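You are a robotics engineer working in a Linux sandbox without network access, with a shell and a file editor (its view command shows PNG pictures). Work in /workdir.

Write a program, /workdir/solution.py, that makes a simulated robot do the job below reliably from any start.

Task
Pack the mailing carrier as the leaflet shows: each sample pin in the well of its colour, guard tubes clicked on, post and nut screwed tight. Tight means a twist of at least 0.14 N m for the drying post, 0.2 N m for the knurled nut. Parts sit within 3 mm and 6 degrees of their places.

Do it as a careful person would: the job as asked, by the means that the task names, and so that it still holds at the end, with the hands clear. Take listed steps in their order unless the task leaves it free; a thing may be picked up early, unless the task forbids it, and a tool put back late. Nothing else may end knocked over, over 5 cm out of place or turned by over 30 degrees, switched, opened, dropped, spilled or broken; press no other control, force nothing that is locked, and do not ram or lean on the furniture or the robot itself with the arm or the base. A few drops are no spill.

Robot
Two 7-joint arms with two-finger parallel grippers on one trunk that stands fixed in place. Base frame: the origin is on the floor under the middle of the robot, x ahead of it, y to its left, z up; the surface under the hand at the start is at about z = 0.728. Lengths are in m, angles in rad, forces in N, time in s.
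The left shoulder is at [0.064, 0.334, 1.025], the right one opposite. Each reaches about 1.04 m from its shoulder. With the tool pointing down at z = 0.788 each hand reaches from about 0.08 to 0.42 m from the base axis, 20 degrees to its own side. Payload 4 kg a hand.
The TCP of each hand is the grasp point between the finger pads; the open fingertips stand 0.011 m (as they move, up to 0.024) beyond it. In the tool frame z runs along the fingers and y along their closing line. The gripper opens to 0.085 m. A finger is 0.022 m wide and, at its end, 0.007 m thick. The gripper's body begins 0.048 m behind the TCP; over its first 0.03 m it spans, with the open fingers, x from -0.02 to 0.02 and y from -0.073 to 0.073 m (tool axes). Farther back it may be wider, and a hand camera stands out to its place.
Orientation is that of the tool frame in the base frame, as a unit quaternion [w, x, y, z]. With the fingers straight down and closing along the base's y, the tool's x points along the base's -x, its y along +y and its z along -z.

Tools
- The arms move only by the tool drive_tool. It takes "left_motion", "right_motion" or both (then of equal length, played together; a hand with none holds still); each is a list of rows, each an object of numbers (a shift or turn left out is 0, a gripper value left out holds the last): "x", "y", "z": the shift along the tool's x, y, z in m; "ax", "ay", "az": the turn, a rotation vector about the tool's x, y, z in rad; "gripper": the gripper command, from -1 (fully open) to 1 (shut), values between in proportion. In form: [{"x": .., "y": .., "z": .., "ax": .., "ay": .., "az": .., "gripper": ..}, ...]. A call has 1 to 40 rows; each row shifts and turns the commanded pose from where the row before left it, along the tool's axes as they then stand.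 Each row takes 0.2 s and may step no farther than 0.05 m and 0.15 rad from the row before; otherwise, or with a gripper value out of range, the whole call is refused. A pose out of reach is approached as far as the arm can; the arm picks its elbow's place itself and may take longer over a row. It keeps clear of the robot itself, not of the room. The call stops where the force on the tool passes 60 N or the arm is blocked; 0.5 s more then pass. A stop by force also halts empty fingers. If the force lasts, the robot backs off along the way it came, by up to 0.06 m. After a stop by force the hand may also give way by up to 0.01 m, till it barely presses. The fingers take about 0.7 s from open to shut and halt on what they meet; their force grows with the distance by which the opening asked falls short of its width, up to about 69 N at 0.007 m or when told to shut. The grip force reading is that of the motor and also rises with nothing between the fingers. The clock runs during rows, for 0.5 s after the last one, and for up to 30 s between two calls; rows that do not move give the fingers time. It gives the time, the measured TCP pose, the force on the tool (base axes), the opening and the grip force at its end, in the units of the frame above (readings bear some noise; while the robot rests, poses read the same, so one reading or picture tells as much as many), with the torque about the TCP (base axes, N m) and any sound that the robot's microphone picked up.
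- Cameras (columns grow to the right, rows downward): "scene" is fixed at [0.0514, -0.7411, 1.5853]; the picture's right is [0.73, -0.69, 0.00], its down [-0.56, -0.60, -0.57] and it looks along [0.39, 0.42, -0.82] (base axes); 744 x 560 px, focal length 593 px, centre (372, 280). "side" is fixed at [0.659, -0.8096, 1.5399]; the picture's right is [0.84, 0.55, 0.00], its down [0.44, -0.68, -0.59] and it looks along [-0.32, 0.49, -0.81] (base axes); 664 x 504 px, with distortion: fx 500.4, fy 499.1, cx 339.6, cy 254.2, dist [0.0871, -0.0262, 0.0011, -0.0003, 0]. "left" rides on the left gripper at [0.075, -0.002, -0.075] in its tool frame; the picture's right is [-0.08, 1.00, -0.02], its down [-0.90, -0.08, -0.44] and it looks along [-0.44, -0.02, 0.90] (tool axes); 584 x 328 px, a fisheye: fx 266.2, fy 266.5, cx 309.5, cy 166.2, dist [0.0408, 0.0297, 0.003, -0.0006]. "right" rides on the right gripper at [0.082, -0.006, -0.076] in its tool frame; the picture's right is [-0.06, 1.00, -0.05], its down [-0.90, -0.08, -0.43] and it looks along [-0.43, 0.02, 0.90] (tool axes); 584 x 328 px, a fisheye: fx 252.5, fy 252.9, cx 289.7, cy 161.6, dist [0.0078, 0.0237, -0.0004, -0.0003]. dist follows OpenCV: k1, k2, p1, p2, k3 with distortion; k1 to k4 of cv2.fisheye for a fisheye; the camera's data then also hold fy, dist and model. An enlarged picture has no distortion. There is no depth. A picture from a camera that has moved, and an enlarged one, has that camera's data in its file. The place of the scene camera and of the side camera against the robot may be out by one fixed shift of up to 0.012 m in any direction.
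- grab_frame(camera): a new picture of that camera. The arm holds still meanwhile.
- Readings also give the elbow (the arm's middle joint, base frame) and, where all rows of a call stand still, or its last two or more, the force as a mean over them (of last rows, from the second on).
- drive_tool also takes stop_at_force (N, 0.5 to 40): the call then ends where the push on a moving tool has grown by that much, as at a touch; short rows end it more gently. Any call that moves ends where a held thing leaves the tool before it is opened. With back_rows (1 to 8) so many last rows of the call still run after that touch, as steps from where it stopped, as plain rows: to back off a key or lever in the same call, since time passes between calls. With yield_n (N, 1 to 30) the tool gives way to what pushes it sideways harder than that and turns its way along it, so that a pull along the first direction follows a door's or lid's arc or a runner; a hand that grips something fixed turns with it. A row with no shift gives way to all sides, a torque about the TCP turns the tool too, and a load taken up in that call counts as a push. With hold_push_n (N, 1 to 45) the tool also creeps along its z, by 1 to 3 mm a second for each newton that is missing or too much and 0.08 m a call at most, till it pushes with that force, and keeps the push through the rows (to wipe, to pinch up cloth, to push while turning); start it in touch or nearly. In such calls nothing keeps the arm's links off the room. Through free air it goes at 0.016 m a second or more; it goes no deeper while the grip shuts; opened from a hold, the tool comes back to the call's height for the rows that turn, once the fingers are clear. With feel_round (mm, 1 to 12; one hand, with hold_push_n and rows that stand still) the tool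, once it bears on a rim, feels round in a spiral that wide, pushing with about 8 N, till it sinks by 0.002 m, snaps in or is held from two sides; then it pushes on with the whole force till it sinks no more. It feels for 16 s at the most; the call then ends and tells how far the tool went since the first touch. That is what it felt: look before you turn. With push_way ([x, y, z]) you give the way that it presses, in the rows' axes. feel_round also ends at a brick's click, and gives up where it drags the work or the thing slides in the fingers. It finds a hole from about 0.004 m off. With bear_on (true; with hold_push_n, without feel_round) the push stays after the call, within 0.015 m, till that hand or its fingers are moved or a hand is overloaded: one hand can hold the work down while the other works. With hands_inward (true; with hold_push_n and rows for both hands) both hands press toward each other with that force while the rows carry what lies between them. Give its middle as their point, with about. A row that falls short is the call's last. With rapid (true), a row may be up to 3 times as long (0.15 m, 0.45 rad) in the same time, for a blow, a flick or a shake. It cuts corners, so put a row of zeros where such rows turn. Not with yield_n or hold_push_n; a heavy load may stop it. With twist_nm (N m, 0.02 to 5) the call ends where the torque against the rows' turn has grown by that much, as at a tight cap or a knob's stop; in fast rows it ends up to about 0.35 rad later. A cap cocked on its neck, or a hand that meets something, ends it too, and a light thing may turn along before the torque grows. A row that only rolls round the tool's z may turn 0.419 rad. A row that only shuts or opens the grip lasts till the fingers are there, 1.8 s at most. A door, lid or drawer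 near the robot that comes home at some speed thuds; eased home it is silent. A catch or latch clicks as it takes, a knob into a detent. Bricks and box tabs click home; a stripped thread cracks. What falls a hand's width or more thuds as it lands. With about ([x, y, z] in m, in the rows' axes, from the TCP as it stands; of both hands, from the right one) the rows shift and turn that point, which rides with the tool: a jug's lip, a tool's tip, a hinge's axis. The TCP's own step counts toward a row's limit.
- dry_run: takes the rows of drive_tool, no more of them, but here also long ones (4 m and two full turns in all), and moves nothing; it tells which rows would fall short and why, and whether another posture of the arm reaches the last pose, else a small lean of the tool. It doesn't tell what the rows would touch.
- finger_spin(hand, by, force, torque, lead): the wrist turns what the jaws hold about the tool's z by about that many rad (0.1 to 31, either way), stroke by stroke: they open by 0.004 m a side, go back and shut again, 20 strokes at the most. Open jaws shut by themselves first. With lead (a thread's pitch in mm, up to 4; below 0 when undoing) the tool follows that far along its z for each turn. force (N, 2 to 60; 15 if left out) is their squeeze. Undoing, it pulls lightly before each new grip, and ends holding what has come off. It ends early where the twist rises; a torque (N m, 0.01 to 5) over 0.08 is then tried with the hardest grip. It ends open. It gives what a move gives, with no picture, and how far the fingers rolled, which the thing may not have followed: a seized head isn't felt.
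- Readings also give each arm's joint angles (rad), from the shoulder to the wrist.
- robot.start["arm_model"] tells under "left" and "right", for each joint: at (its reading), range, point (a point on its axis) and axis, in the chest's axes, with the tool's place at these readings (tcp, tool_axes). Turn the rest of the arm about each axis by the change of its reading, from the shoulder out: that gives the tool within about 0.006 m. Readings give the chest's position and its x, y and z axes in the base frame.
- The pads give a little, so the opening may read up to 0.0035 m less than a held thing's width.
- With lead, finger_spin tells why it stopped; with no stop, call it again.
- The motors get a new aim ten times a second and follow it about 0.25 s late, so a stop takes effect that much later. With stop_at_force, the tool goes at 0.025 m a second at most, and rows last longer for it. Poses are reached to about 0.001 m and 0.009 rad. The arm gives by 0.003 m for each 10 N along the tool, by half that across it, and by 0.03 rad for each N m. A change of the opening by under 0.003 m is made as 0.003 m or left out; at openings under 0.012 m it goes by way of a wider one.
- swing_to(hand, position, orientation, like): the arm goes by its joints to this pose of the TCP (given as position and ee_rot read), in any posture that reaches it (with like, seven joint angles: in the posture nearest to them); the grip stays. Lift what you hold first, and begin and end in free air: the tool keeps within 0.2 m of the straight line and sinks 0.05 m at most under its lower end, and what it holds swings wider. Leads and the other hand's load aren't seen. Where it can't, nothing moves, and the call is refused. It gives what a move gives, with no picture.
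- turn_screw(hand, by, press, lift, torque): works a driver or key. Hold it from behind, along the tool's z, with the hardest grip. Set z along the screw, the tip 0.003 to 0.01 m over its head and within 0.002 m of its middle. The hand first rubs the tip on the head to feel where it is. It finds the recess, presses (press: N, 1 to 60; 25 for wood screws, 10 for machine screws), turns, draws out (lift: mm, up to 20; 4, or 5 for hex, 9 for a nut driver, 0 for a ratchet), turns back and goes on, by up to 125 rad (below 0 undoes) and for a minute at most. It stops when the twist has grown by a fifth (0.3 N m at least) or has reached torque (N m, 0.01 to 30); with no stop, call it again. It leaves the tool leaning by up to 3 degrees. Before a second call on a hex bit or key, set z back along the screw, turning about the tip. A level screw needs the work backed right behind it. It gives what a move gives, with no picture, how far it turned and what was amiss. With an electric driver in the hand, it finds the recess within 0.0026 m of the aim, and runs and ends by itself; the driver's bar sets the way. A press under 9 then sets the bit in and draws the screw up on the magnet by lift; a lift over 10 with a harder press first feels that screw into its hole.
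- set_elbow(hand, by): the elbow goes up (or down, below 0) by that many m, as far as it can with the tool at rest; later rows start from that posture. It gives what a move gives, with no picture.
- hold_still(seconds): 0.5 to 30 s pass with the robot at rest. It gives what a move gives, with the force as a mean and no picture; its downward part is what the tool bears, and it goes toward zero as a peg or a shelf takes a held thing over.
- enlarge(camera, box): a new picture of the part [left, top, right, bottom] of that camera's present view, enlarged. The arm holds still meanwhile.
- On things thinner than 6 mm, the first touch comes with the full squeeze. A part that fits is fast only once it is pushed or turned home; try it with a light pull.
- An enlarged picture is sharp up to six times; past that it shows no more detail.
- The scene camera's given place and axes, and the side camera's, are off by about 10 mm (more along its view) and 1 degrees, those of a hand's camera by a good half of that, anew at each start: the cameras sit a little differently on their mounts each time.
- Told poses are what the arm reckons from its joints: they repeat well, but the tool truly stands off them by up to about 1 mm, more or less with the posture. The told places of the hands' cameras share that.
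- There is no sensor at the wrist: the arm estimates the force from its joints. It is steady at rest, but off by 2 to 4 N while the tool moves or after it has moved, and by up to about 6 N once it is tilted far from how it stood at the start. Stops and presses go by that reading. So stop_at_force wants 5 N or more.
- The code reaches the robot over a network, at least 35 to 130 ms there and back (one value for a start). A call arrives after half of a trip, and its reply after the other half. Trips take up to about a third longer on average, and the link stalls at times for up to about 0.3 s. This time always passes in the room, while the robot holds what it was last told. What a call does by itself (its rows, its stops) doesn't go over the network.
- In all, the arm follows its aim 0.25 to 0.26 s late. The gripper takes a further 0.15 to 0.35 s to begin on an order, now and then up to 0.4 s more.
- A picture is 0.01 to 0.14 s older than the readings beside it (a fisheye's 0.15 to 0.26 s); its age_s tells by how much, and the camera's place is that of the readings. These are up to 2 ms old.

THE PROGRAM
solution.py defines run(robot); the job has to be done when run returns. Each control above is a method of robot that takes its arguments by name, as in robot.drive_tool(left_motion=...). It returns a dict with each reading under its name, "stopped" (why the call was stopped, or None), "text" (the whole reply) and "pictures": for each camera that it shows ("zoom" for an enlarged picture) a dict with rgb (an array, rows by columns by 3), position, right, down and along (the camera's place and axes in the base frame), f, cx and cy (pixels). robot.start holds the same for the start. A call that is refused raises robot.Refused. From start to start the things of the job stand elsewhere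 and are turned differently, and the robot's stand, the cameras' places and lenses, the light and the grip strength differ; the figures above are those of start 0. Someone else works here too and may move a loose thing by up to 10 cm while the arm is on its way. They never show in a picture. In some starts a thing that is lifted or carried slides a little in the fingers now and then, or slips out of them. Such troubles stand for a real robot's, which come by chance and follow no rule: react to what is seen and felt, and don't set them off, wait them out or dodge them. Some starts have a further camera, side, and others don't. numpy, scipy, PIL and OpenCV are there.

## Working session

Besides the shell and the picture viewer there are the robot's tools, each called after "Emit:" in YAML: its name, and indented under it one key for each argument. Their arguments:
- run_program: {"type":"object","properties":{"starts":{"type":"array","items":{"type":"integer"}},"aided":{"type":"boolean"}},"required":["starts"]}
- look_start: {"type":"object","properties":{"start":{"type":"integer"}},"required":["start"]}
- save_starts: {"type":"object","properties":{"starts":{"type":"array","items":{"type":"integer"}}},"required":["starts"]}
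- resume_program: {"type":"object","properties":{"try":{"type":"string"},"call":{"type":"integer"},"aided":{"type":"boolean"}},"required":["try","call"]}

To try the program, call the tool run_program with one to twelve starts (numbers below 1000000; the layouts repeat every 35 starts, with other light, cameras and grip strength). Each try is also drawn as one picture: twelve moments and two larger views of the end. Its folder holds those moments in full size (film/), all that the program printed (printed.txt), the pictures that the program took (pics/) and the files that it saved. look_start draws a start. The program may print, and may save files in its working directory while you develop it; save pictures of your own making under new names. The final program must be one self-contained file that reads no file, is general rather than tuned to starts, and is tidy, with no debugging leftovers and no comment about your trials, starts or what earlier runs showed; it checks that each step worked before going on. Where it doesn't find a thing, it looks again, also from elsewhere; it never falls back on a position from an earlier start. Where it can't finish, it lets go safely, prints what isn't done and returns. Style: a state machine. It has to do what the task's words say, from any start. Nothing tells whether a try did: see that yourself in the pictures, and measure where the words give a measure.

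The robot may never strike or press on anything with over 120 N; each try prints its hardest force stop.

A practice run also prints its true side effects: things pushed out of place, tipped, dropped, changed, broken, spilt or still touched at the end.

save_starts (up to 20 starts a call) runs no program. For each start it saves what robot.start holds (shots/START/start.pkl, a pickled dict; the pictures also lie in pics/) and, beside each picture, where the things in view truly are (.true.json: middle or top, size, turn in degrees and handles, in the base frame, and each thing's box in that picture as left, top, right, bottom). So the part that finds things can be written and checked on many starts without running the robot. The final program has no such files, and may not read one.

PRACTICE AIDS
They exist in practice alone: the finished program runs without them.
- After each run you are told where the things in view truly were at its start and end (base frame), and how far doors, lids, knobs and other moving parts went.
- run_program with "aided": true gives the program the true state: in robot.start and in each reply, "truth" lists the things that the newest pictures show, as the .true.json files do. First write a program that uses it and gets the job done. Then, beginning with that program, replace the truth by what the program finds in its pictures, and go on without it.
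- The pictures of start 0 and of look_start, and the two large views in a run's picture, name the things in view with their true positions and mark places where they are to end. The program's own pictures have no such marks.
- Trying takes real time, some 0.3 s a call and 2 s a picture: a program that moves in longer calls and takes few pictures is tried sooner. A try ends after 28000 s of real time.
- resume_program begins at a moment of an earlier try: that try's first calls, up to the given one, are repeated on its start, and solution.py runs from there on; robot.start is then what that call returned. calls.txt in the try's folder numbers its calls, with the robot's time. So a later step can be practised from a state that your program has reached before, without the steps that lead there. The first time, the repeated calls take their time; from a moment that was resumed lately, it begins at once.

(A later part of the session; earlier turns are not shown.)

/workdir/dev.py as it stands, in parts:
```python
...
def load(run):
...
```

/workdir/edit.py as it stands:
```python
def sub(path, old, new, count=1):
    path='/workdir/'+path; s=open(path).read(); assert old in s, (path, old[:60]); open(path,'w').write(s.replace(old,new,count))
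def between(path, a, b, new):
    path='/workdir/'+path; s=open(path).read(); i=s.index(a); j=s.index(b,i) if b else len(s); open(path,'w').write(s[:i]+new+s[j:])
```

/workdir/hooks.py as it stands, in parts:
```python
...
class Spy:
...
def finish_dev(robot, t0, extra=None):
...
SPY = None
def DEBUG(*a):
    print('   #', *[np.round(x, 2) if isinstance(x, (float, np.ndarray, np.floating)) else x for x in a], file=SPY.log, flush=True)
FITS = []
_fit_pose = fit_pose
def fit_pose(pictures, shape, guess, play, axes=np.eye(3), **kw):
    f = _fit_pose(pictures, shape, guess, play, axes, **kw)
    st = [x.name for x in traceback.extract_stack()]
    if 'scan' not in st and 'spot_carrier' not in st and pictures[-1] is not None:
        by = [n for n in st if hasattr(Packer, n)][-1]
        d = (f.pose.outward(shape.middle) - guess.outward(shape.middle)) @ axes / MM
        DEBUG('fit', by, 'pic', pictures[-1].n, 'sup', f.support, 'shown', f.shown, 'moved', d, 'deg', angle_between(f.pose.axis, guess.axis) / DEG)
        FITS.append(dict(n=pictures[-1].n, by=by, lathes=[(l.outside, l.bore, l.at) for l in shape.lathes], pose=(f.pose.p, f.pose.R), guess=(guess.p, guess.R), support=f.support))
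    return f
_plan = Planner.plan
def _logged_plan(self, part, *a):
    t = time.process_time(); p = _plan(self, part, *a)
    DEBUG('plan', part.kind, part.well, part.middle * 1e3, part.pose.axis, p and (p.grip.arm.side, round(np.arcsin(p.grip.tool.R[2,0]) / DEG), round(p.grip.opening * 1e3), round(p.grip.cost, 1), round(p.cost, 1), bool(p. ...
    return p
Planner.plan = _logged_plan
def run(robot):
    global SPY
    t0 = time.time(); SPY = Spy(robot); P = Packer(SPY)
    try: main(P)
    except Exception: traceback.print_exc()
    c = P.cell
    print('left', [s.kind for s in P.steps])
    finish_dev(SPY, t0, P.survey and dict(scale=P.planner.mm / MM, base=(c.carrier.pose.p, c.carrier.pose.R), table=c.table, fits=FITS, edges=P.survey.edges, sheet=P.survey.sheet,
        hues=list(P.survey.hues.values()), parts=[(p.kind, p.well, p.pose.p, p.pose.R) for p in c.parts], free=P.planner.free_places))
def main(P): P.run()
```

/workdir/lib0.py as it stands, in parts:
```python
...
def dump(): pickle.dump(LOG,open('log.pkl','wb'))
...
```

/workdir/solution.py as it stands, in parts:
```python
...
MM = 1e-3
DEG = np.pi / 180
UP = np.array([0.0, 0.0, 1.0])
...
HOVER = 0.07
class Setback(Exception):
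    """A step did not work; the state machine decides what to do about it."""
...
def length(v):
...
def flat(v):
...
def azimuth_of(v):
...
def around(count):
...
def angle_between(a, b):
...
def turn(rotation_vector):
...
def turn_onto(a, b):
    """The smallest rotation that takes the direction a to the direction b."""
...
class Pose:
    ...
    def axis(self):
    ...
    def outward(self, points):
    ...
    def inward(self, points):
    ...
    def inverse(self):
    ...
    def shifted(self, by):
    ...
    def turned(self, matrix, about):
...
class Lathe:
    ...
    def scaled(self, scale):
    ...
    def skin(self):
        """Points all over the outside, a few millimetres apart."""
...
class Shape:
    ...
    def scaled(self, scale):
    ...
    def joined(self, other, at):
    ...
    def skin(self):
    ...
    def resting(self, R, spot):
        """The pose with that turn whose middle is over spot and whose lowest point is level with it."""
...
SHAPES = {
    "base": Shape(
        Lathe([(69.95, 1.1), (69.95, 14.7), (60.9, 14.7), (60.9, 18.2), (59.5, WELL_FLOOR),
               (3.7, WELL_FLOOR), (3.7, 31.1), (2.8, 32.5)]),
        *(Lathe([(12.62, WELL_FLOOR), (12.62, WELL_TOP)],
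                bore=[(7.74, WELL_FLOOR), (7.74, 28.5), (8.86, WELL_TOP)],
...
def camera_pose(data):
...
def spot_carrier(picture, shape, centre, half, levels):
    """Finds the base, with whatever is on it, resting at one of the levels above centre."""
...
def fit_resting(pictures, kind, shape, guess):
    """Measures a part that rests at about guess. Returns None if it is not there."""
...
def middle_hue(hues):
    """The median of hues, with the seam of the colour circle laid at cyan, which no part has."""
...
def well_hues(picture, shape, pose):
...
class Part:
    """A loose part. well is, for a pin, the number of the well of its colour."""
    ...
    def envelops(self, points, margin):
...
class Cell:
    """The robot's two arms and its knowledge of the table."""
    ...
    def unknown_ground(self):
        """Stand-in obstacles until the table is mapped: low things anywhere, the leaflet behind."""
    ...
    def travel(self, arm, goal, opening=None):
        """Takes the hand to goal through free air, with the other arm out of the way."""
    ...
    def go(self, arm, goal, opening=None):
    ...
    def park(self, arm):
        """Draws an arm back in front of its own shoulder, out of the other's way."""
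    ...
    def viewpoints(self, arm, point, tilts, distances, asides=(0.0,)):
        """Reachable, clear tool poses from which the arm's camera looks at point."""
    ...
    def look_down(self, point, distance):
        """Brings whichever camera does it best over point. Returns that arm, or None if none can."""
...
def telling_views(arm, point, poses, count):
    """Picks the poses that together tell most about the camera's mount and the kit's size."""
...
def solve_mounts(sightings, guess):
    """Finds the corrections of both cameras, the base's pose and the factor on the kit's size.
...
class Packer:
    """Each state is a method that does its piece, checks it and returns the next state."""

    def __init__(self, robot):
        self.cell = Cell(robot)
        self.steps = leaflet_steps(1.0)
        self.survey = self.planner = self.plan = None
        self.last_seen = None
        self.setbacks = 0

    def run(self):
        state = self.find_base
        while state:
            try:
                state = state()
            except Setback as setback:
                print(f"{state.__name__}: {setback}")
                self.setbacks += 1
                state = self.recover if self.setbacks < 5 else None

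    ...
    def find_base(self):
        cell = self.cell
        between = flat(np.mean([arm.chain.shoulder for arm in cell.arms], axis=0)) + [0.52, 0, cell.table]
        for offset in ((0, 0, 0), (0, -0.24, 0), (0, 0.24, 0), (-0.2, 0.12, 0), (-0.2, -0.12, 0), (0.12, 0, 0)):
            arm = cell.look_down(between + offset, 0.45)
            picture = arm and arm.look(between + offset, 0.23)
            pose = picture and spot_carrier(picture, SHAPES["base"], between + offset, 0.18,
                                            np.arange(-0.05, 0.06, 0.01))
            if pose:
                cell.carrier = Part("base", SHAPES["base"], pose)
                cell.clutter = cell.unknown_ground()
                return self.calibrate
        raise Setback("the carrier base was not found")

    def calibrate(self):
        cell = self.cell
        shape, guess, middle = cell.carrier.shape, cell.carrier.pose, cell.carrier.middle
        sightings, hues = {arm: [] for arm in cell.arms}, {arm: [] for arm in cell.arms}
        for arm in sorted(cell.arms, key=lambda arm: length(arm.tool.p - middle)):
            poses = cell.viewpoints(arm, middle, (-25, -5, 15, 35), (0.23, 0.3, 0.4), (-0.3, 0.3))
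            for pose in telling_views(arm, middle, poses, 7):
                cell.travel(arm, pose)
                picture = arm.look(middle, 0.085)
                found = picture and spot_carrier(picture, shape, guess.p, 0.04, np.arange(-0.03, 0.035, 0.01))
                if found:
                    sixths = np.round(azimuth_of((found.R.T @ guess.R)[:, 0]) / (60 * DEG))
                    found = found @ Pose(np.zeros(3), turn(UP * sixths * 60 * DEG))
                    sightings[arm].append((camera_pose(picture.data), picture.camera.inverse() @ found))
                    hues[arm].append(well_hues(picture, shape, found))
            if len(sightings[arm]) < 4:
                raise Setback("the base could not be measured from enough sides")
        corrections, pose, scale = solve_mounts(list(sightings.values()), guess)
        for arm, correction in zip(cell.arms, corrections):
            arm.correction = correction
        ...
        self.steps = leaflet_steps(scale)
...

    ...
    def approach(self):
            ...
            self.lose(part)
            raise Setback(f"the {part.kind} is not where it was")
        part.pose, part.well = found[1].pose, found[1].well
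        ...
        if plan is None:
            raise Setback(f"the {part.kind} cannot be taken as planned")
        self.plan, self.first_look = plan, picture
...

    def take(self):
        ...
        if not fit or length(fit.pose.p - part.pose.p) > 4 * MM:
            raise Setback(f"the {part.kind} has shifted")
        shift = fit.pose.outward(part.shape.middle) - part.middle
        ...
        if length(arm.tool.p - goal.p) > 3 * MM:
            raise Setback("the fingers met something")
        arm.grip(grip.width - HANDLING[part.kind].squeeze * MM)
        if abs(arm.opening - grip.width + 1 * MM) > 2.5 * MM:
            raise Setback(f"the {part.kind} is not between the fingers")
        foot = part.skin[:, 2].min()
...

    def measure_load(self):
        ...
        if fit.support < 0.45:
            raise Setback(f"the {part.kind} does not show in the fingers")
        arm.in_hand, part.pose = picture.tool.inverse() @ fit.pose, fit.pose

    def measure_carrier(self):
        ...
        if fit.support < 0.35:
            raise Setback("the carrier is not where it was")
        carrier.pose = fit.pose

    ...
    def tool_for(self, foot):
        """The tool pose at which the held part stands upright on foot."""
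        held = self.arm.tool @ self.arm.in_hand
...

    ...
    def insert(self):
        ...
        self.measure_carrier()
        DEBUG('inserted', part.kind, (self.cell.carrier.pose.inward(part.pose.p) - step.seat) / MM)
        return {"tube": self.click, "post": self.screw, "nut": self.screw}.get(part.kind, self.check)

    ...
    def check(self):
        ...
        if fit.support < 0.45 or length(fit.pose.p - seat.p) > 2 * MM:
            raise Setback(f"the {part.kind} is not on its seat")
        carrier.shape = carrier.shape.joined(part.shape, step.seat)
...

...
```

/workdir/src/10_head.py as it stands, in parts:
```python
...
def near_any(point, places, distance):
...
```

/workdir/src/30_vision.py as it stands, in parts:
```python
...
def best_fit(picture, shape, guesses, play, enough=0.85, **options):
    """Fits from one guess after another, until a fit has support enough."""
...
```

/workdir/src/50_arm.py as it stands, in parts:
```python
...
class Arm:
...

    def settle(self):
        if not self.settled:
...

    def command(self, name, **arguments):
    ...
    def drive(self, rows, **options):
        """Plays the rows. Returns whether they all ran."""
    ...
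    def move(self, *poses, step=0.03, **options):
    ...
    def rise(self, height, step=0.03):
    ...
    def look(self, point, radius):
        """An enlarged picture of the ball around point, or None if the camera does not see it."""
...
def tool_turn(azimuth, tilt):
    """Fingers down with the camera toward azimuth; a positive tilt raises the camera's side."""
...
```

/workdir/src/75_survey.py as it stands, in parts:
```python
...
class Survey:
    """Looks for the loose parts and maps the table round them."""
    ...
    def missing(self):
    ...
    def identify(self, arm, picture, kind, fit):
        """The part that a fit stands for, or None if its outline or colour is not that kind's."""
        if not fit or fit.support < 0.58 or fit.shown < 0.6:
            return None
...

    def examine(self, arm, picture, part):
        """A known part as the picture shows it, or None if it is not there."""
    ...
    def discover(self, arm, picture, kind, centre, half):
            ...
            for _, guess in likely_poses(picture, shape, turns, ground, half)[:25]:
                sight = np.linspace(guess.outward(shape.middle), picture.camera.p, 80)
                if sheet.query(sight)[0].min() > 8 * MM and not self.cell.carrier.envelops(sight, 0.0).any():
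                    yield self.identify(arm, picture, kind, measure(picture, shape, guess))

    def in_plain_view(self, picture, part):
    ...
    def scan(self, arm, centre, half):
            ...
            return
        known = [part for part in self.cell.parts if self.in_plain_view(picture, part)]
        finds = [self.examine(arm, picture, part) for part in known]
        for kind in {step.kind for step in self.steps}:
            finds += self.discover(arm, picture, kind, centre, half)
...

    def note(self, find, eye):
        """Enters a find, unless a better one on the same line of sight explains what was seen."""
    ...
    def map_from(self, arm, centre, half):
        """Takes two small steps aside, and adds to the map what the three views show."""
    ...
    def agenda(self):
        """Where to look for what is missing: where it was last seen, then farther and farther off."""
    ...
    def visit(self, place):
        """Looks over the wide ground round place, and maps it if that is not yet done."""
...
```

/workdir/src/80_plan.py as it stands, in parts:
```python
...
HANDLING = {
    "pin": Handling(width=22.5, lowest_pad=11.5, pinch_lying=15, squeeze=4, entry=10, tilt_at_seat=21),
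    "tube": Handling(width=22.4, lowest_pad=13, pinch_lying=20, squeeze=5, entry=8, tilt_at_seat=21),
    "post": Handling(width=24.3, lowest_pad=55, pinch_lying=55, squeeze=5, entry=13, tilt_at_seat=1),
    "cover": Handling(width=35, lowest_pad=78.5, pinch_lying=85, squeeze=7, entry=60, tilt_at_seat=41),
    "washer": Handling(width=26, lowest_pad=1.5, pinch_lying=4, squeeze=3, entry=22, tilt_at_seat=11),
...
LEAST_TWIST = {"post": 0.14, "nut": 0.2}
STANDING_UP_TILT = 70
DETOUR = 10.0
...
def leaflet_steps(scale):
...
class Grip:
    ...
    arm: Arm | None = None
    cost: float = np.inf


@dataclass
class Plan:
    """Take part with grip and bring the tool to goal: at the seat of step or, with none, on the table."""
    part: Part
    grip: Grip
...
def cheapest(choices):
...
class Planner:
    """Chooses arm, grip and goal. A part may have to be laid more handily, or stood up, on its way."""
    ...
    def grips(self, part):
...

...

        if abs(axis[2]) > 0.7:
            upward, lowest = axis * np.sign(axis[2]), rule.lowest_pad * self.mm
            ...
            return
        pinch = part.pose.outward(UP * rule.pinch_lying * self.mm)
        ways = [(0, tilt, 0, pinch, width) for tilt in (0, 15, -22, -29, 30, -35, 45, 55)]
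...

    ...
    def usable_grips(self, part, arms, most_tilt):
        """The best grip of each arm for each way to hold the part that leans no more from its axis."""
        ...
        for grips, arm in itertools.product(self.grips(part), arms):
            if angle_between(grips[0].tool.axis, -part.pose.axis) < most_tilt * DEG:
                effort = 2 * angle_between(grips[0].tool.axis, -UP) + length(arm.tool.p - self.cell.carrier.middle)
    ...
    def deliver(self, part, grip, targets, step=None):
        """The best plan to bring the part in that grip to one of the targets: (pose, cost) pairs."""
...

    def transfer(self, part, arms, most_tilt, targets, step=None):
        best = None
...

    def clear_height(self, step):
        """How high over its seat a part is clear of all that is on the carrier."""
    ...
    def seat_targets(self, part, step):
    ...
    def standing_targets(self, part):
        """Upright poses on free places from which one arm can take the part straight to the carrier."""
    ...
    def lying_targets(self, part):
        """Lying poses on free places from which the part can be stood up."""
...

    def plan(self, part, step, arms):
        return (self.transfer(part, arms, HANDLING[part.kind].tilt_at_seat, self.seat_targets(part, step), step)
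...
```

View /workdir/tmp/fits.png

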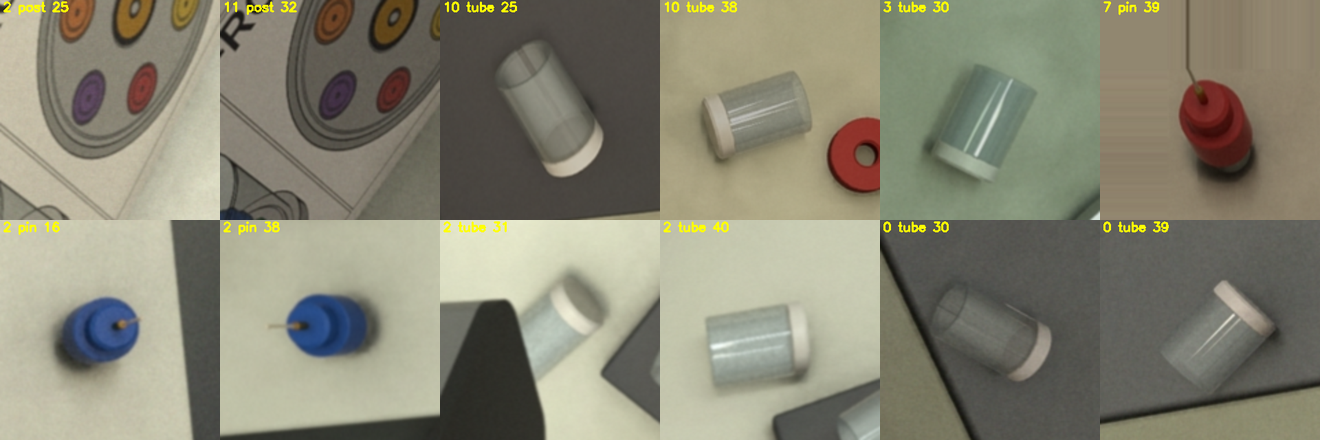

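```bash
cd /workdir && python3 - <<'EOF'
from edit import *
sub('src/75_survey.py','if not fit or fit.support < 0.58 or fit.shown < 0.6:','if not fit or fit.support < (0.52 if kind == "tube" else 0.6) or fit.shown < 0.6:')
sub('src/75_survey.py','''                sight = np.linspace(guess.outward(shape.middle), picture.camera.p, 80)
                if sheet.query(sight)[0].min() > 8 * MM and not self.cell.carrier.envelops(sight, 0.0).any():
''','''                sight = np.linspace(guess.p, picture.camera.p, 80)
                if (sheet.query(sight)[0].min() > 8 * MM
                        and not self.cell.carrier.envelops(sight + guess.R @ shape.middle, 0.0).any()):
''')
sub('src/75_survey.py','''        known = [part for part in self.cell.parts if self.in_plain_view(picture, part)]
''','''        known = [part for part in self.cell.parts
                 if np.abs(flat(part.middle - centre)).max() < half - 0.01 and self.in_plain_view(picture, part)]
''')
# ---- planner
between('src/80_plan.py','        if abs(axis[2]) > 0.7:','        pinch = part','''        if part.upright:
            for tilt in np.radians([0, 10, -10, 20, -20, 30, 40]):
                height = rule.lowest_pad * self.mm + 4 * MM * np.cos(tilt) + 11 * MM * abs(np.sin(tilt))
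                yield [grip(turn_onto(UP, axis) @ tool_turn(azimuth, tilt), part.pose.outward(UP * height),
                            4 * MM, width) for azimuth in around(24)]
            return
''')
sub('src/80_plan.py','''    cost: float = np.inf

''','''    cost: float = np.inf

    def tilt_on(self, part):
        """By how many degrees the fingers lean from the part's axis."""
        return angle_between(self.tool.axis, -part.pose.axis) / DEG

''')
sub('src/80_plan.py','if angle_between(grips[0].tool.axis, -part.pose.axis) < most_tilt * DEG:','if grips[0].tilt_on(part) < most_tilt:')
between('src/80_plan.py','    def transfer(','    def clear_height','''    def transfer(self, part, grips, targets, step=None):
        best = None
        for grip in sorted(grips, key=lambda grip: grip.cost):
            if targets and (best is None or grip.cost + min(cost for _, cost in targets) + 0.6 < best.cost):
                best = cheapest([best, self.deliver(part, grip, targets, step)])
        return best

''')
between('src/80_plan.py','    def plan(self',None,'''    def plan(self, part, step, arms, held=None):
        """How to bring the part nearer to its step's seat, with one of the arms or in the grip held."""
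        def grips(most_tilt):
            if held:
                return [held] if held.tilt_on(part) < most_tilt + 4 else []
            return self.usable_grips(part, arms, most_tilt)

        direct = step and self.transfer(part, grips(HANDLING[part.kind].tilt_at_seat),
                                        self.seat_targets(part, step), step)
        upright = direct or self.transfer(part, grips(STANDING_UP_TILT), self.standing_targets(part))
        return upright if upright or part.upright else self.transfer(part, grips(180), self.lying_targets(part))


''')
EOF
cat > src/90_machine.py <<'EOF'
# ---------------------------------------------------------------------------------------------
# The state machine
# ---------------------------------------------------------------------------------------------

class Packer:
    """Each state is a method that does its piece, checks it and returns the next state.

    find_base > calibrate > choose (> search, inspect) > approach > take > carry > align > insert
    (> click, screw) > check > choose ... > finish. A part that has to be turned over on its way goes
    from carry to set_down and is chosen again. Any Setback leads to recover.
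    """

    PATIENCE = 8

    def __init__(self, robot):
        self.cell = Cell(robot)
        self.steps = leaflet_steps(1.0)
        self.survey = self.planner = self.plan = self.agenda = None
        self.inspected, self.undone = [], []
        self.setbacks = self.not_found = 0

    def run(self):
        state = self.find_base
        while state:
            try:
                state = state()
            except Setback as setback:
                print(f"{state.__name__}: {setback}")
                self.setbacks += 1
                state = self.recover if self.setbacks < self.PATIENCE else self.give_up
        print("not done: " + ", ".join(step.kind for step in self.undone) if self.undone
              else "the carrier is packed")

    @property
    def arm(self):
        return self.plan.grip.arm

    # Getting to know the table

    def find_base(self):
        cell = self.cell
        between = flat(np.mean([arm.chain.shoulder for arm in cell.arms], axis=0)) + [0.52, 0, cell.table]
        for offset in ((0, 0, 0), (0, -0.24, 0), (0, 0.24, 0), (-0.2, 0.12, 0), (-0.2, -0.12, 0), (0.12, 0, 0)):
            arm = cell.look_down(between + offset, 0.45)
            picture = arm and arm.look(between + offset, 0.23)
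            pose = picture and spot_carrier(picture, SHAPES["base"], between + offset, 0.18,
                                            np.arange(-0.05, 0.06, 0.01))
            if pose:
                cell.carrier = Part("base", SHAPES["base"], pose)
                cell.clutter = cell.unknown_ground()
                return self.calibrate
        raise Setback("the carrier base was not found")

    def calibrate(self):
        cell = self.cell
        shape, guess, middle = cell.carrier.shape, cell.carrier.pose, cell.carrier.middle
        sightings, hues = {arm: [] for arm in cell.arms}, {arm: [] for arm in cell.arms}
        for arm in sorted(cell.arms, key=lambda arm: length(arm.tool.p - middle)):
            poses = cell.viewpoints(arm, middle, (-25, -5, 15, 35), (0.23, 0.3, 0.4), (-0.3, 0.3))
            for pose in telling_views(arm, middle, poses, 7):
                cell.travel(arm, pose)
                picture = arm.look(middle, 0.085)
                found = picture and spot_carrier(picture, shape, guess.p, 0.04, np.arange(-0.03, 0.035, 0.01))
                if found:
                    sixths = np.round(azimuth_of((found.R.T @ guess.R)[:, 0]) / (60 * DEG))
                    found = found @ Pose(np.zeros(3), turn(UP * sixths * 60 * DEG))
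                    sightings[arm].append((camera_pose(picture.data), picture.camera.inverse() @ found))
                    hues[arm].append(well_hues(picture, shape, found))
            if len(sightings[arm]) < 4:
                raise Setback("the base could not be measured from enough sides")
        corrections, pose, scale = solve_mounts(list(sightings.values()), guess)
        for arm, correction in zip(cell.arms, corrections):
            arm.correction = correction
        shapes = {kind: shape.scaled(scale) for kind, shape in SHAPES.items()}
        cell.carrier, cell.table = Part("base", shapes["base"], pose), pose.p[2]
        self.steps = leaflet_steps(scale)
        self.planner = Planner(cell, scale)
        self.survey = Survey(cell, shapes, {arm: middle_hue(seen) for arm, seen in hues.items()}, self.steps)
        return self.find_leaflet

    def find_leaflet(self):
        behind = self.cell.carrier.pose.p + [0.1, 0, 0]
        arm = self.cell.look_down(behind, 0.55)
        if arm:
            self.survey.map_from(arm, behind, 0.33)
        return self.choose

    def search(self):
        if self.agenda is None:
            self.agenda = self.survey.agenda()
        if self.agenda:
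            self.survey.visit(self.agenda.pop(0))
        else:
            self.not_found = self.survey.missing()
            self.setbacks += 3
        return self.choose

    def inspect(self):
        """Looks again at the ground where the hand is about to go."""
        places = [self.plan.part.middle] if self.plan.step else [self.plan.goal.p, self.plan.part.middle]
        for place in places:
            if not near_any(place, self.inspected, 0.03):
                self.survey.inspect(place, self.arm)
                self.inspected.append(place)
                return self.choose
        return self.approach

    # Fetching a part

    def due(self, part):
        """The step that the part can serve now; of several, the one farthest from the robot."""
        steps = [step for step in self.steps if step.kind == self.steps[0].kind and step.sort == part.sort]
        return max(steps, key=lambda step: self.seat(step)[0], default=None)

    def seat(self, step):
        return self.cell.carrier.pose.outward(step.seat)

    def choose(self):
        if not self.steps:
            return self.finish
        if self.survey.missing() > self.not_found:
            return self.search
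        cell, plans = self.cell, []
        self.agenda, self.not_found = None, self.survey.missing()
        parts = [part for part in cell.parts if part.support and self.due(part)]
        for part in sorted(parts, key=lambda part: (not part.upright, not near_any(part.middle, self.inspected, 0.03),
                                                    length(part.middle - cell.carrier.middle))):
            plans.append(self.planner.plan(part, self.due(part), cell.arms))
            if plans[-1] and plans[-1].cost < (0.5 if part.upright else 1.6) * DETOUR:
                break
        if not any(plans):
            self.survey.fallen.add(self.steps[0].kind)
            self.not_found = 0
            for part in parts:
                self.survey.inspect(part.middle, None)
            raise Setback(f"there is no {self.steps[0].kind} that can be taken")
        self.plan = cheapest(plans)
        return self.inspect

    def approach(self):
        arm, part, grip = self.arm, self.plan.part, self.plan.grip
        self.cell.travel(arm, grip.tool.shifted(UP * HOVER), grip.opening)
        found = self.survey.examine(arm, arm.look(part.middle, part.shape.reach + 0.012), part)
        if not found:
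            part.support = 0.0
            raise Setback(f"the {part.kind} is not where it was")
        part.pose, part.well = found.pose, found.well
        plan = self.due(part) and self.planner.plan(part, self.due(part), [arm])
        if not plan:
            raise Setback(f"the {part.kind} cannot be taken as planned")
        self.plan = plan
        return self.take

    def take(self):
        arm, part, grip = self.arm, self.plan.part, self.plan.grip
        self.cell.travel(arm, grip.tool.shifted(UP * HOVER), grip.opening)
        arm.move(grip.tool.shifted(UP * 0.03), step=0.015)
        fit = fit_resting(arm.look(part.middle, part.shape.reach + 0.008), part.shape, part.pose)
        shift = fit.pose.outward(part.shape.middle) - part.middle
        if fit.support < 0.5 or length(shift) > 4 * MM:
            raise Setback(f"the {part.kind} has shifted")
        part.pose, goal = fit.pose, grip.tool.shifted(shift)
        arm.move(goal.shifted(UP * 0.025), goal, step=0.005, stop_at_force=7)
        if length(arm.tool.p - goal.p) > 3 * MM:
            raise Setback("the fingers met something")
        arm.load, arm.in_hand = part, arm.tool.inverse() @ part.pose
        arm.grip(grip.width - HANDLING[part.kind].squeeze * MM)
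        if not self.holding():
            raise Setback(f"the {part.kind} is not between the fingers")
        ground = flat(part.middle) + UP * part.skin[:, 2].min()
        if abs(ground[2] - self.cell.table) < 3 * MM and not near_any(ground, self.planner.free_places, 0.02):
            self.planner.free_places.append(ground)
        return self.carry

    def holding(self):
        short = (self.plan.grip.width - self.arm.opening) / MM
        return -1.5 < short < HANDLING[self.plan.part.kind].squeeze - 0.7

    def measure_load(self):
        """Sees how the part sits in the fingers; it may have slid or swung between them."""
        arm, part = self.arm, self.arm.load
        part.pose = arm.tool @ arm.in_hand
        picture = arm.look(part.middle, part.shape.reach + 0.008)
        if not picture or not self.holding():
            raise Setback(f"the {part.kind} has left the fingers")
        expected, tool = picture.tool @ arm.in_hand, picture.tool
        guesses = (expected.turned(turn(tool.R[:, 1] * swing * DEG), tool.p).shifted(-UP * slide * MM)
                   for swing in (0, 8, -8, 16, -16) for slide in (0, 3, -3, 6, 9))
        fit = best_fit(picture, part.shape, guesses, [4 * MM, 1 * MM, 4 * MM, 0.01, 0.2, 0.01], 0.7, axes=tool.R)
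        if fit.support < 0.45:
            raise Setback(f"the {part.kind} does not show in the fingers")
        arm.in_hand, part.pose = tool.inverse() @ fit.pose, fit.pose

    def measure_carrier(self):
        arm, carrier = self.arm, self.cell.carrier
        picture = arm.look(carrier.middle, carrier.shape.reach)
        screens = [arm.load] if arm.load and arm.load.kind != "cover" else []
        fit = fit_pose(picture, carrier.shape, carrier.pose, [5 * MM, 5 * MM, 2 * MM, 1e-5, 1e-5, 0.1],
                       screens=screens)
        if fit.support < 0.35:
            raise Setback("the carrier is not where it was")
        carrier.pose = fit.pose

    def carry(self):
        arm, part = self.arm, self.plan.part
        if not arm.rise(0.04, step=0.012) and arm.reply["stopped"]:
            raise Setback(arm.reply["stopped"])
        self.measure_load()
        held = replace(self.plan.grip, tool=arm.tool)
        self.plan = self.planner.plan(part, self.due(part), [arm], held) or self.plan
        step = self.plan.step
        self.cell.travel(arm, self.plan.goal.shifted(UP * (self.planner.clear_height(step) if step else 0.03)))
        return self.align if step else self.set_down

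    def tool_for(self, foot):
        """The tool pose at which the held part stands upright on foot."""
        held = self.arm.tool @ self.arm.in_hand
        return self.arm.tool.turned(turn_onto(held.axis, UP), held.p).shifted(foot - held.p)

    def let_go(self):
        arm = self.arm
        arm.load.pose = arm.tool @ arm.in_hand
        arm.grip(self.plan.grip.opening)
        arm.load = None
        arm.rise(0.05, step=0.012)

    def set_down(self):
        arm, part = self.arm, self.plan.part
        self.measure_load()
        place = min(self.planner.free_places, key=lambda place: length(place - part.middle))
        goal = self.tool_for(place) if part.upright else arm.tool.shifted(UP * (place[2] - part.skin[:, 2].min()))
        arm.move(goal.shifted(UP * 0.005), step=0.008)
        arm.move(goal.shifted(-UP * 0.5 * MM), step=0.0015, stop_at_force=6)
        self.let_go()
        return self.choose

    # Fitting a part

    def align(self):
        arm, entry = self.arm, HANDLING[self.plan.part.kind].entry * self.planner.mm
        for height in (entry + 0.008, entry + 0.002):
            self.measure_load()
            self.measure_carrier()
            goal = self.tool_for(self.seat(self.plan.step))
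            arm.move(goal.shifted(UP * max((arm.aim.p - goal.p)[2], height)), goal.shifted(UP * height), step=0.008)
        return self.insert

    def insert(self):
        arm, step, part = self.arm, self.plan.step, self.plan.part
        goal = self.tool_for(self.seat(step))
        arm.move(goal.shifted(-UP * 1 * MM), step=0.004 if part.kind == "cover" else 0.002, stop_at_force=7)
        self.measure_load()
        self.measure_carrier()
        DEBUG('inserted', part.kind, (self.cell.carrier.pose.inward(part.pose.p) - step.seat) / MM)
        return {"tube": self.click, "post": self.screw, "nut": self.screw}.get(part.kind, self.check)

    def click(self):
        arm = self.arm
        for push in (14, 22, 30, 38, 45):
            arm.drive([{}] * 6, hold_push_n=push, push_way=(-arm.tool.R[2]).tolist())
            if arm.heard("snap", "click"):
                break
        return self.check

    def screw(self):
        return None

    def check(self):
        arm, step, part, carrier = self.arm, self.plan.step, self.plan.part, self.cell.carrier
        self.let_go()
        self.measure_carrier()
        seat = Pose(self.seat(step), np.eye(3))
        picture = arm.look(seat.outward(part.shape.middle), part.shape.reach + 0.008)
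        fit = fit_pose(picture, part.shape, seat, [0.3 * MM, 0.3 * MM, 4 * MM, 0.03, 0.03, 0.01], screens=[carrier])
        DEBUG('checked', part.kind, (fit.pose.p - seat.p) / MM, angle_between(fit.pose.axis, UP) / DEG, fit.support)
        if fit.support < 0.45 or length(fit.pose.p - seat.p) > 2 * MM:
            raise Setback(f"the {part.kind} is not on its seat")
        carrier.shape = carrier.shape.joined(part.shape, step.seat)
        self.cell.parts.remove(part)
        self.steps.remove(step)
        self.setbacks, self.inspected = 0, []
        return self.choose

    # Setbacks and the end

    def recover(self):
        """Finds out whether the part is still held, and gets an empty hand into free air."""
        self.inspected = []
        if self.survey is None:
            return self.find_base if self.steps else self.finish
        if self.plan is None:
            return self.choose
        arm, part = self.arm, self.plan.part
        if arm.load and self.holding():
            return self.carry
        if arm.load:
            last = arm.tool @ arm.in_hand
            part.pose = part.shape.resting(last.R, flat(arm.tool.p) + UP * self.cell.table)
            part.support, arm.load = 0.0, None
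            self.survey.fallen.add(part.kind)
            arm.grip(self.plan.grip.opening)
        if arm.tool.p[2] < self.cell.table + 0.15:
            arm.rise(0.05, step=0.012)
        return self.choose

    def give_up(self):
        """Drops the steps that are left, so that recover puts down what is held and the arms withdraw."""
        if not self.steps:
            return None
        self.undone, self.steps[:] = list(self.steps), []
        self.setbacks = self.PATIENCE - 3
        return self.recover

    def finish(self):
        for arm in self.cell.arms:
            self.cell.park(arm)


def run(robot):
    Packer(robot).run()
EOF
python3 - <<'EOF'
from edit import *
sub('src/50_arm.py','''    def settle(self):''','''    def heard(self, *sounds):
        return any(sound in line for line in self.reply["text"].splitlines() if "heard" in line for sound in sounds)

    def settle(self):''')
between('hooks.py','FITS = []',None,'''FITS = []
_fit_pose = fit_pose
def fit_pose(picture, shape, guess, play, axes=np.eye(3), **kw):
    f = _fit_pose(picture, shape, guess, play, axes, **kw)
    st = [x.name for x in traceback.extract_stack()]
    if 'scan' not in st and 'spot_carrier' not in st and picture is not None:
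        by = [n for n in st if hasattr(Packer, n)][-1]
        d = (f.pose.outward(shape.middle) - guess.outward(shape.middle)) @ axes / MM
        if all(g['n'] != picture.n or g['support'] < f.support - 0.03 for g in FITS[-30:]):
            DEBUG('fit', by, 'pic', picture.n, 'sup', f.support, 'shown', f.shown, 'moved', d, 'deg', angle_between(f.pose.axis, guess.axis) / DEG)
        FITS.append(dict(n=picture.n, by=by, lathes=[(l.outside, l.bore, l.at) for l in shape.lathes], pose=(f.pose.p, f.pose.R), guess=(guess.p, guess.R), support=f.support))
    return f
_plan = Planner.plan
def _logged_plan(self, part, *a):
    t = time.process_time(); p = _plan(self, part, *a)
    DEBUG('plan', part.kind, part.well, np.round(part.middle * 1e3), part.pose.axis, p and f"{p.grip.arm.side} tilt {round(np.arcsin(p.grip.tool.R[2,0]) / DEG)} w {round(p.grip.opening * 1e3)} cost {p.grip.cost:.1f} {p.cost:.1f} to {np.round(p.goal.p, 3).tolist()}", 'cpu', time.process_time() - t)
    return p
Planner.plan = _logged_plan
_scan = Survey.scan
def scan(self, *a):
    def names(): return {(p.kind[0:2] + str('' if p.well is None else p.well), bool(p.support), tuple(np.round(p.middle * 1e3).astype(int).tolist()), round(p.support, 2)) for p in self.cell.parts}
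    def only(A, B): return [(x[0], x[2], x[3]) for x in A if not any(x[:2] == y[:2] and length(np.subtract(x[2], y[2])) < 8 for y in B)]
    A = names(); _scan(self, *a); B = names()
    if only(A, B) or only(B, A): DEBUG('scan pic', SPY.last_zoom, 'gone', only(A, B), 'new', only(B, A), 'missing', self.missing())
Survey.scan = scan
_sb = Setback.__init__
def _sb_init(self, text):
    DEBUG('SETBACK', text); Exception.__init__(self, f'[{SPY.n}] {text}')
Setback.__init__ = _sb_init
import io
class _Out(pickle.Pickler):
    def persistent_id(s, o):
        if isinstance(o, Spy): return 'SPY'
        if isinstance(o, type) and globals().get(o.__name__) is o and o.__module__ == Pose.__module__: return o.__name__
class _In(pickle.Unpickler):
    def persistent_load(s, k): return globals()[k]
def _keep(name):
    inner = getattr(Packer, name)
    def state(self):
        if SPY.n: _Out(open(f'state_{SPY.n}.pkl', 'wb')).dump((self, name))
        if SPY.t > LIMIT: raise RuntimeError('time limit')
        DEBUG('STATE', name)
        return inner(self)
    state.__name__ = name
    setattr(Packer, name, state)
for _n in ('approach', 'align', 'recover'): _keep(_n)
LIMIT, RESUME = 2600, None
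def run(robot):
    global SPY
    t0 = time.time(); SPY = Spy(robot)
    if RESUME:
        import base64, zlib
        SPY.n = RESUME[0]; P, name = _In(io.BytesIO(zlib.decompress(base64.b64decode(RESUME[1])))).load()
        P.find_base = getattr(P, name)
    else: P = Packer(SPY)
    try: main(P)
    except Exception: print(traceback.format_exc())
    c = P.cell
    print('sim', SPY.t, 'calls', SPY.n, end=' ')
    finish_dev(SPY, t0, P.survey and dict(scale=P.planner.mm / MM, base=(c.carrier.pose.p, c.carrier.pose.R), table=c.table, fits=FITS, edges=P.survey.edges, sheet=P.survey.sheet,
        hues=list(P.survey.hues.values()), parts=[(p.kind, p.well, p.pose.p, p.pose.R) for p in c.parts], free=P.planner.free_places))
def main(P): P.run()
''')
EOF
cat > build.sh <<'EOF'
#!/bin/bash
# build.sh final | dev | exp  [run call]   (run call: embed that saved state, for resume_program)
cd /workdir
case $1 in final) cat src/*.py;; dev) cat src/*.py hooks.py;; exp) cat src/*.py hooks.py exp.py;; esac > solution.py
[ -n "$2" ] && python3 -c "
import base64,zlib;print('RESUME = ($3,',base64.b64encode(zlib.compress(open('runs/$2/state_$3.pkl','rb').read())),')')" >> solution.py
python3 -c "import solution" && (python3 -m pyflakes solution.py 2>/dev/null | head)
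EOF
cat > exp.py <<'EOF'
_choose = Packer.choose
def choose(self):
    if not hasattr(self, 'cut') and not self.survey.missing():
        self.cut = True
        self.steps[:] = self.steps[12:] + self.steps[:12]
    if hasattr(self, 'cut') and self.steps and self.steps[0].kind == 'pin': self.steps[:] = []
    return _choose(self)
Packer.choose = choose
def screw(self):
    arm, step, part = self.arm, self.plan.step, self.plan.part
    def where(text):
        self.measure_carrier()
        pic = arm.look(part.middle, part.shape.reach + 0.012)
        f = best_fit(pic, part.shape, [Pose(self.seat(step) + UP * h * MM, np.eye(3)) for h in (0, 3, 6, 9, 12)], [.5 * MM, .5 * MM, 4 * MM, .02, .02, .01], screens=[self.cell.carrier])
        DEBUG(text, 'yaw', azimuth_of(self.cell.carrier.pose.R[:, 0]) / DEG, 'part', (f.pose.p - self.seat(step)) / MM, f.support)
    where('start')
    for _ in range(8):
        r = arm.note(arm.command("finger_spin", hand=arm.side, by=12.0, force=15, lead=1.25, torque=0.06))
        DEBUG('stopped', r['stopped'], [k for k in r if not k.startswith(('left', 'right'))])
        where('spun')
        if r["stopped"] or 'twist' in r['text']: break
    arm.move(arm.aim @ Pose(np.zeros(3), turn(-UP * 0.6)))
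    arm.grip(0.0)
    arm.drive([{}] * 5, hold_push_n=20)
    for _ in range(14):
        arm.drive([{"az": 0.03}] * 3 + [{}] * 2, hold_push_n=20)
        if arm.moment[2] > 2.2 * LEAST_TWIST[part.kind]:
            break
    arm.grip(self.plan.grip.opening)
    where('tightened')
    arm.in_hand = arm.tool.inverse() @ Pose(self.seat(step), np.eye(3))
    return self.check
Packer.screw = screw
Packer.PATIENCE = 4
LIMIT = 800
EOF
./build.sh exp
```

```text
(no output)
```

Emit:
run_program:
  starts: [10,11,4]

```text
start 10: the program ran to its end; ended at 827 s after 386 calls; force stops 0; side effects: none; picture: runs/009_start10/film.png
truly, at the start (base frame, m): carrier base middle [0.492, -0.029, 0.745], turned -65.0 degrees; red sample pin middle [0.452, 0.274, 0.751], turned 2.0 degrees; yellow sample pin middle [0.27, 0.183, 0.751], turned -29.0 degrees; green sample pin middle [0.345, 0.047, 0.751], turned -56.0 degrees; blue sample pin middle [0.474, 0.143, 0.757], turned 69.0 degrees; orange sample pin middle [0.521, 0.257, 0.751], turned 116.0 degrees; purple sample pin middle [0.591, 0.234, 0.751], turned 74.0 degrees; carrier cover middle [0.557, -0.271, 0.775], turned -6.0 degrees; sealing washer middle [0.249, 0.085, 0.733], turned 104.0 degrees; guard tube middle [0.296, -0.246, 0.751], turned 157.0 degrees; guard tube middle [0.266, -0.1, 0.74], turned -40.0 degrees; guard tube middle [0.403, -0.157, 0.751], turned -13.0 degrees; guard tube middle [0.288, 0.069, 0.74], turned -165.0 degrees; guard tube middle [0.34, -0.002, 0.74], turned 88.0 degrees; guard tube middle [0.229, -0.33, 0.74], turned -161.0 degrees; drying post middle [0.538, 0.152, 0.798], turned 174.0 degrees
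truly, at the end (base frame, m): carrier base middle [0.491, -0.029, 0.745], turned -68.0 degrees; red sample pin middle [0.452, 0.274, 0.751], turned 2.0 degrees; yellow sample pin middle [0.27, 0.183, 0.751], turned -29.0 degrees; green sample pin middle [0.345, 0.047, 0.751], turned -56.0 degrees; blue sample pin middle [0.474, 0.143, 0.757], turned 69.0 degrees; orange sample pin middle [0.521, 0.257, 0.751], turned 116.0 degrees; purple sample pin middle [0.591, 0.234, 0.751], turned 74.0 degrees; carrier cover middle [0.491, -0.029, 0.79], turned 33.0 degrees; sealing washer middle [0.492, -0.029, 0.841], turned 148.0 degrees; guard tube middle [0.296, -0.246, 0.751], turned 157.0 degrees; guard tube middle [0.266, -0.1, 0.74], turned -40.0 degrees; guard tube middle [0.403, -0.157, 0.751], turned -13.0 degrees; guard tube middle [0.285, 0.003, 0.74], turned -10.0 degrees; guard tube middle [0.34, -0.002, 0.74], turned 88.0 degrees; guard tube middle [0.229, -0.33, 0.74], turned -161.0 degrees; drying post middle [0.491, -0.029, 0.803], turned 10.0 degrees
check: [386] the nut is not on its seat
Traceback (most recent call last):
  File "solution.py", line 1792, in run
    try: main(P)
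         ~~~~^^^
  File "solution.py", line 1798, in main
    def main(P): P.run()
                 ~~~~~^^
  File "solution.py", line 1397, in run
    state = state()
  File "solution.py", line 1777, in state
    if SPY.t > LIMIT: raise RuntimeError('time limit')
                      ^^^^^^^^^^^^^^^^^^^^^^^^^^^^^^^^
RuntimeError: time limit

sim 826.8 calls 386 real 944 {'drive_tool': 239, 'hold_still': 64, 'enlarge': 133, 'set_elbow': 11, 'finger_spin': 395} cpu 104

start 11: the program ran to its end; ended at 803 s after 334 calls; force stops 0; side effects: mc nut is still touched; picture: runs/009_start11/film.png
truly, at the start (base frame, m): carrier base middle [0.606, -0.019, 0.75], turned -41.0 degrees; red sample pin middle [0.432, -0.091, 0.756], turned 14.0 degrees; yellow sample pin middle [0.732, 0.047, 0.756], turned -126.0 degrees; green sample pin middle [0.414, 0.162, 0.756], turned -10.0 degrees; blue sample pin middle [0.487, -0.034, 0.756], turned -142.0 degrees; orange sample pin middle [0.682, 0.106, 0.756], turned -134.0 degrees; purple sample pin middle [0.381, -0.076, 0.756], turned -152.0 degrees; carrier cover middle [0.851, -0.172, 0.78], turned 47.0 degrees; sealing washer middle [0.571, -0.149, 0.738], turned -175.0 degrees; guard tube middle [0.699, -0.25, 0.755], turned 2.0 degrees; guard tube middle [0.482, -0.222, 0.745], turned 27.0 degrees; guard tube middle [0.52, -0.158, 0.745], turned 62.0 degrees; guard tube middle [0.481, -0.107, 0.745], turned -24.0 degrees; guard tube middle [0.606, -0.313, 0.745], turned 123.0 degrees; guard tube middle [0.608, -0.357, 0.745], turned -124.0 degrees; drying post middle [0.544, 0.17, 0.803], turned 42.0 degrees
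truly, at the end (base frame, m): carrier base middle [0.599, -0.022, 0.75], turned -42.0 degrees; red sample pin middle [0.432, -0.091, 0.756], turned 14.0 degrees; yellow sample pin middle [0.732, 0.047, 0.756], turned -126.0 degrees; green sample pin middle [0.414, 0.162, 0.756], turned -10.0 degrees; blue sample pin middle [0.487, -0.034, 0.756], turned -142.0 degrees; orange sample pin middle [0.682, 0.106, 0.756], turned -134.0 degrees; purple sample pin middle [0.381, -0.076, 0.756], turned -152.0 degrees; carrier cover middle [0.599, -0.023, 0.795], turned 66.0 degrees; sealing washer middle [0.6, -0.022, 0.846], turned -176.0 degrees; guard tube middle [0.699, -0.252, 0.755], turned -74.0 degrees; guard tube middle [0.482, -0.222, 0.745], turned 27.0 degrees; guard tube middle [0.52, -0.158, 0.745], turned 62.0 degrees; guard tube middle [0.481, -0.107, 0.745], turned -24.0 degrees; guard tube middle [0.606, -0.313, 0.745], turned 123.0 degrees; guard tube middle [0.608, -0.357, 0.745], turned -124.0 degrees; drying post middle [0.599, -0.022, 0.808], turned 108.0 degrees
approach: [122] the post is not where it was
check: [321] the nut is not on its seat
carry: [334] stopped in row 4 (right hand): the arm was blocked; the commanded pose is now the measured one
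Traceback (most recent call last):
  File "solution.py", line 1792, in run
    try: main(P)
         ~~~~^^^
  File "solution.py", line 1798, in main
    def main(P): P.run()
                 ~~~~~^^
  File "solution.py", line 1397, in run
    state = state()
  File "solution.py", line 1777, in state
    if SPY.t > LIMIT: raise RuntimeError('time limit')
                      ^^^^^^^^^^^^^^^^^^^^^^^^^^^^^^^^
RuntimeError: time limit

sim 803.0 calls 334 real 911 {'drive_tool': 234, 'hold_still': 60, 'enlarge': 102, 'set_elbow': 5, 'finger_spin': 444} cpu 67

start 4: the program ran to its end; ended at 810 s after 462 calls; force stops 0; side effects: none; picture: runs/009_start4/film.png
truly, at the start (base frame, m): carrier base middle [0.563, -0.004, 0.75], turned -53.0 degrees; red sample pin middle [0.459, 0.224, 0.756], turned 89.0 degrees; yellow sample pin middle [0.528, -0.15, 0.756], turned 145.0 degrees; green sample pin middle [0.685, 0.076, 0.756], turned -18.0 degrees; blue sample pin middle [0.298, 0.001, 0.756], turned -92.0 degrees; orange sample pin middle [0.47, -0.098, 0.756], turned 46.0 degrees; purple sample pin middle [0.588, 0.199, 0.756], turned -159.0 degrees; carrier cover middle [0.836, -0.184, 0.781], turned -169.0 degrees; sealing washer middle [0.372, -0.016, 0.738], turned -38.0 degrees; guard tube middle [0.754, -0.04, 0.745], turned -151.0 degrees; guard tube middle [0.65, -0.187, 0.756], turned 48.0 degrees; guard tube middle [0.752, -0.292, 0.756], turned 174.0 degrees; guard tube middle [0.396, -0.142, 0.745], turned -162.0 degrees; guard tube middle [0.559, -0.199, 0.745], turned 20.0 degrees; guard tube middle [0.624, -0.369, 0.745], turned -68.0 degrees; drying post middle [0.531, 0.143, 0.804], turned -120.0 degrees
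truly, at the end (base frame, m): carrier base middle [0.565, -0.001, 0.75], turned -62.0 degrees; red sample pin middle [0.459, 0.224, 0.756], turned 89.0 degrees; yellow sample pin middle [0.528, -0.15, 0.756], turned 145.0 degrees; green sample pin middle [0.685, 0.076, 0.756], turned -18.0 degrees; blue sample pin middle [0.298, 0.001, 0.756], turned -92.0 degrees; orange sample pin middle [0.47, -0.098, 0.756], turned 46.0 degrees; purple sample pin middle [0.588, 0.199, 0.756], turned -159.0 degrees; carrier cover middle [0.565, -0.001, 0.796], turned -152.0 degrees; sealing washer middle [0.565, -0.001, 0.847], turned -22.0 degrees; guard tube middle [0.754, -0.04, 0.745], turned -151.0 degrees; guard tube middle [0.65, -0.187, 0.756], turned 48.0 degrees; guard tube middle [0.752, -0.292, 0.756], turned 174.0 degrees; guard tube middle [0.396, -0.142, 0.745], turned -162.0 degrees; guard tube middle [0.559, -0.199, 0.745], turned 20.0 degrees; guard tube middle [0.624, -0.369, 0.745], turned -68.0 degrees; drying post middle [0.565, -0.001, 0.809], turned 68.0 degrees
take: [309] the cover has shifted
screw: [413] the carrier is not where it was
approach: [443] the nut is not where it was
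approach: [454] the nut is not where it was
Traceback (most recent call last):
  File "solution.py", line 1792, in run
    try: main(P)
         ~~~~^^^
  File "solution.py", line 1798, in main
    def main(P): P.run()
                 ~~~~~^^
  File "solution.py", line 1397, in run
    state = state()
  File "solution.py", line 1777, in state
    if SPY.t > LIMIT: raise RuntimeError('time limit')
                      ^^^^^^^^^^^^^^^^^^^^^^^^^^^^^^^^
RuntimeError: time limit

sim 809.9 calls 462 real 892 {'drive_tool': 263, 'hold_still': 82, 'enlarge': 196, 'set_elbow': 9, 'finger_spin': 159} cpu 189
```

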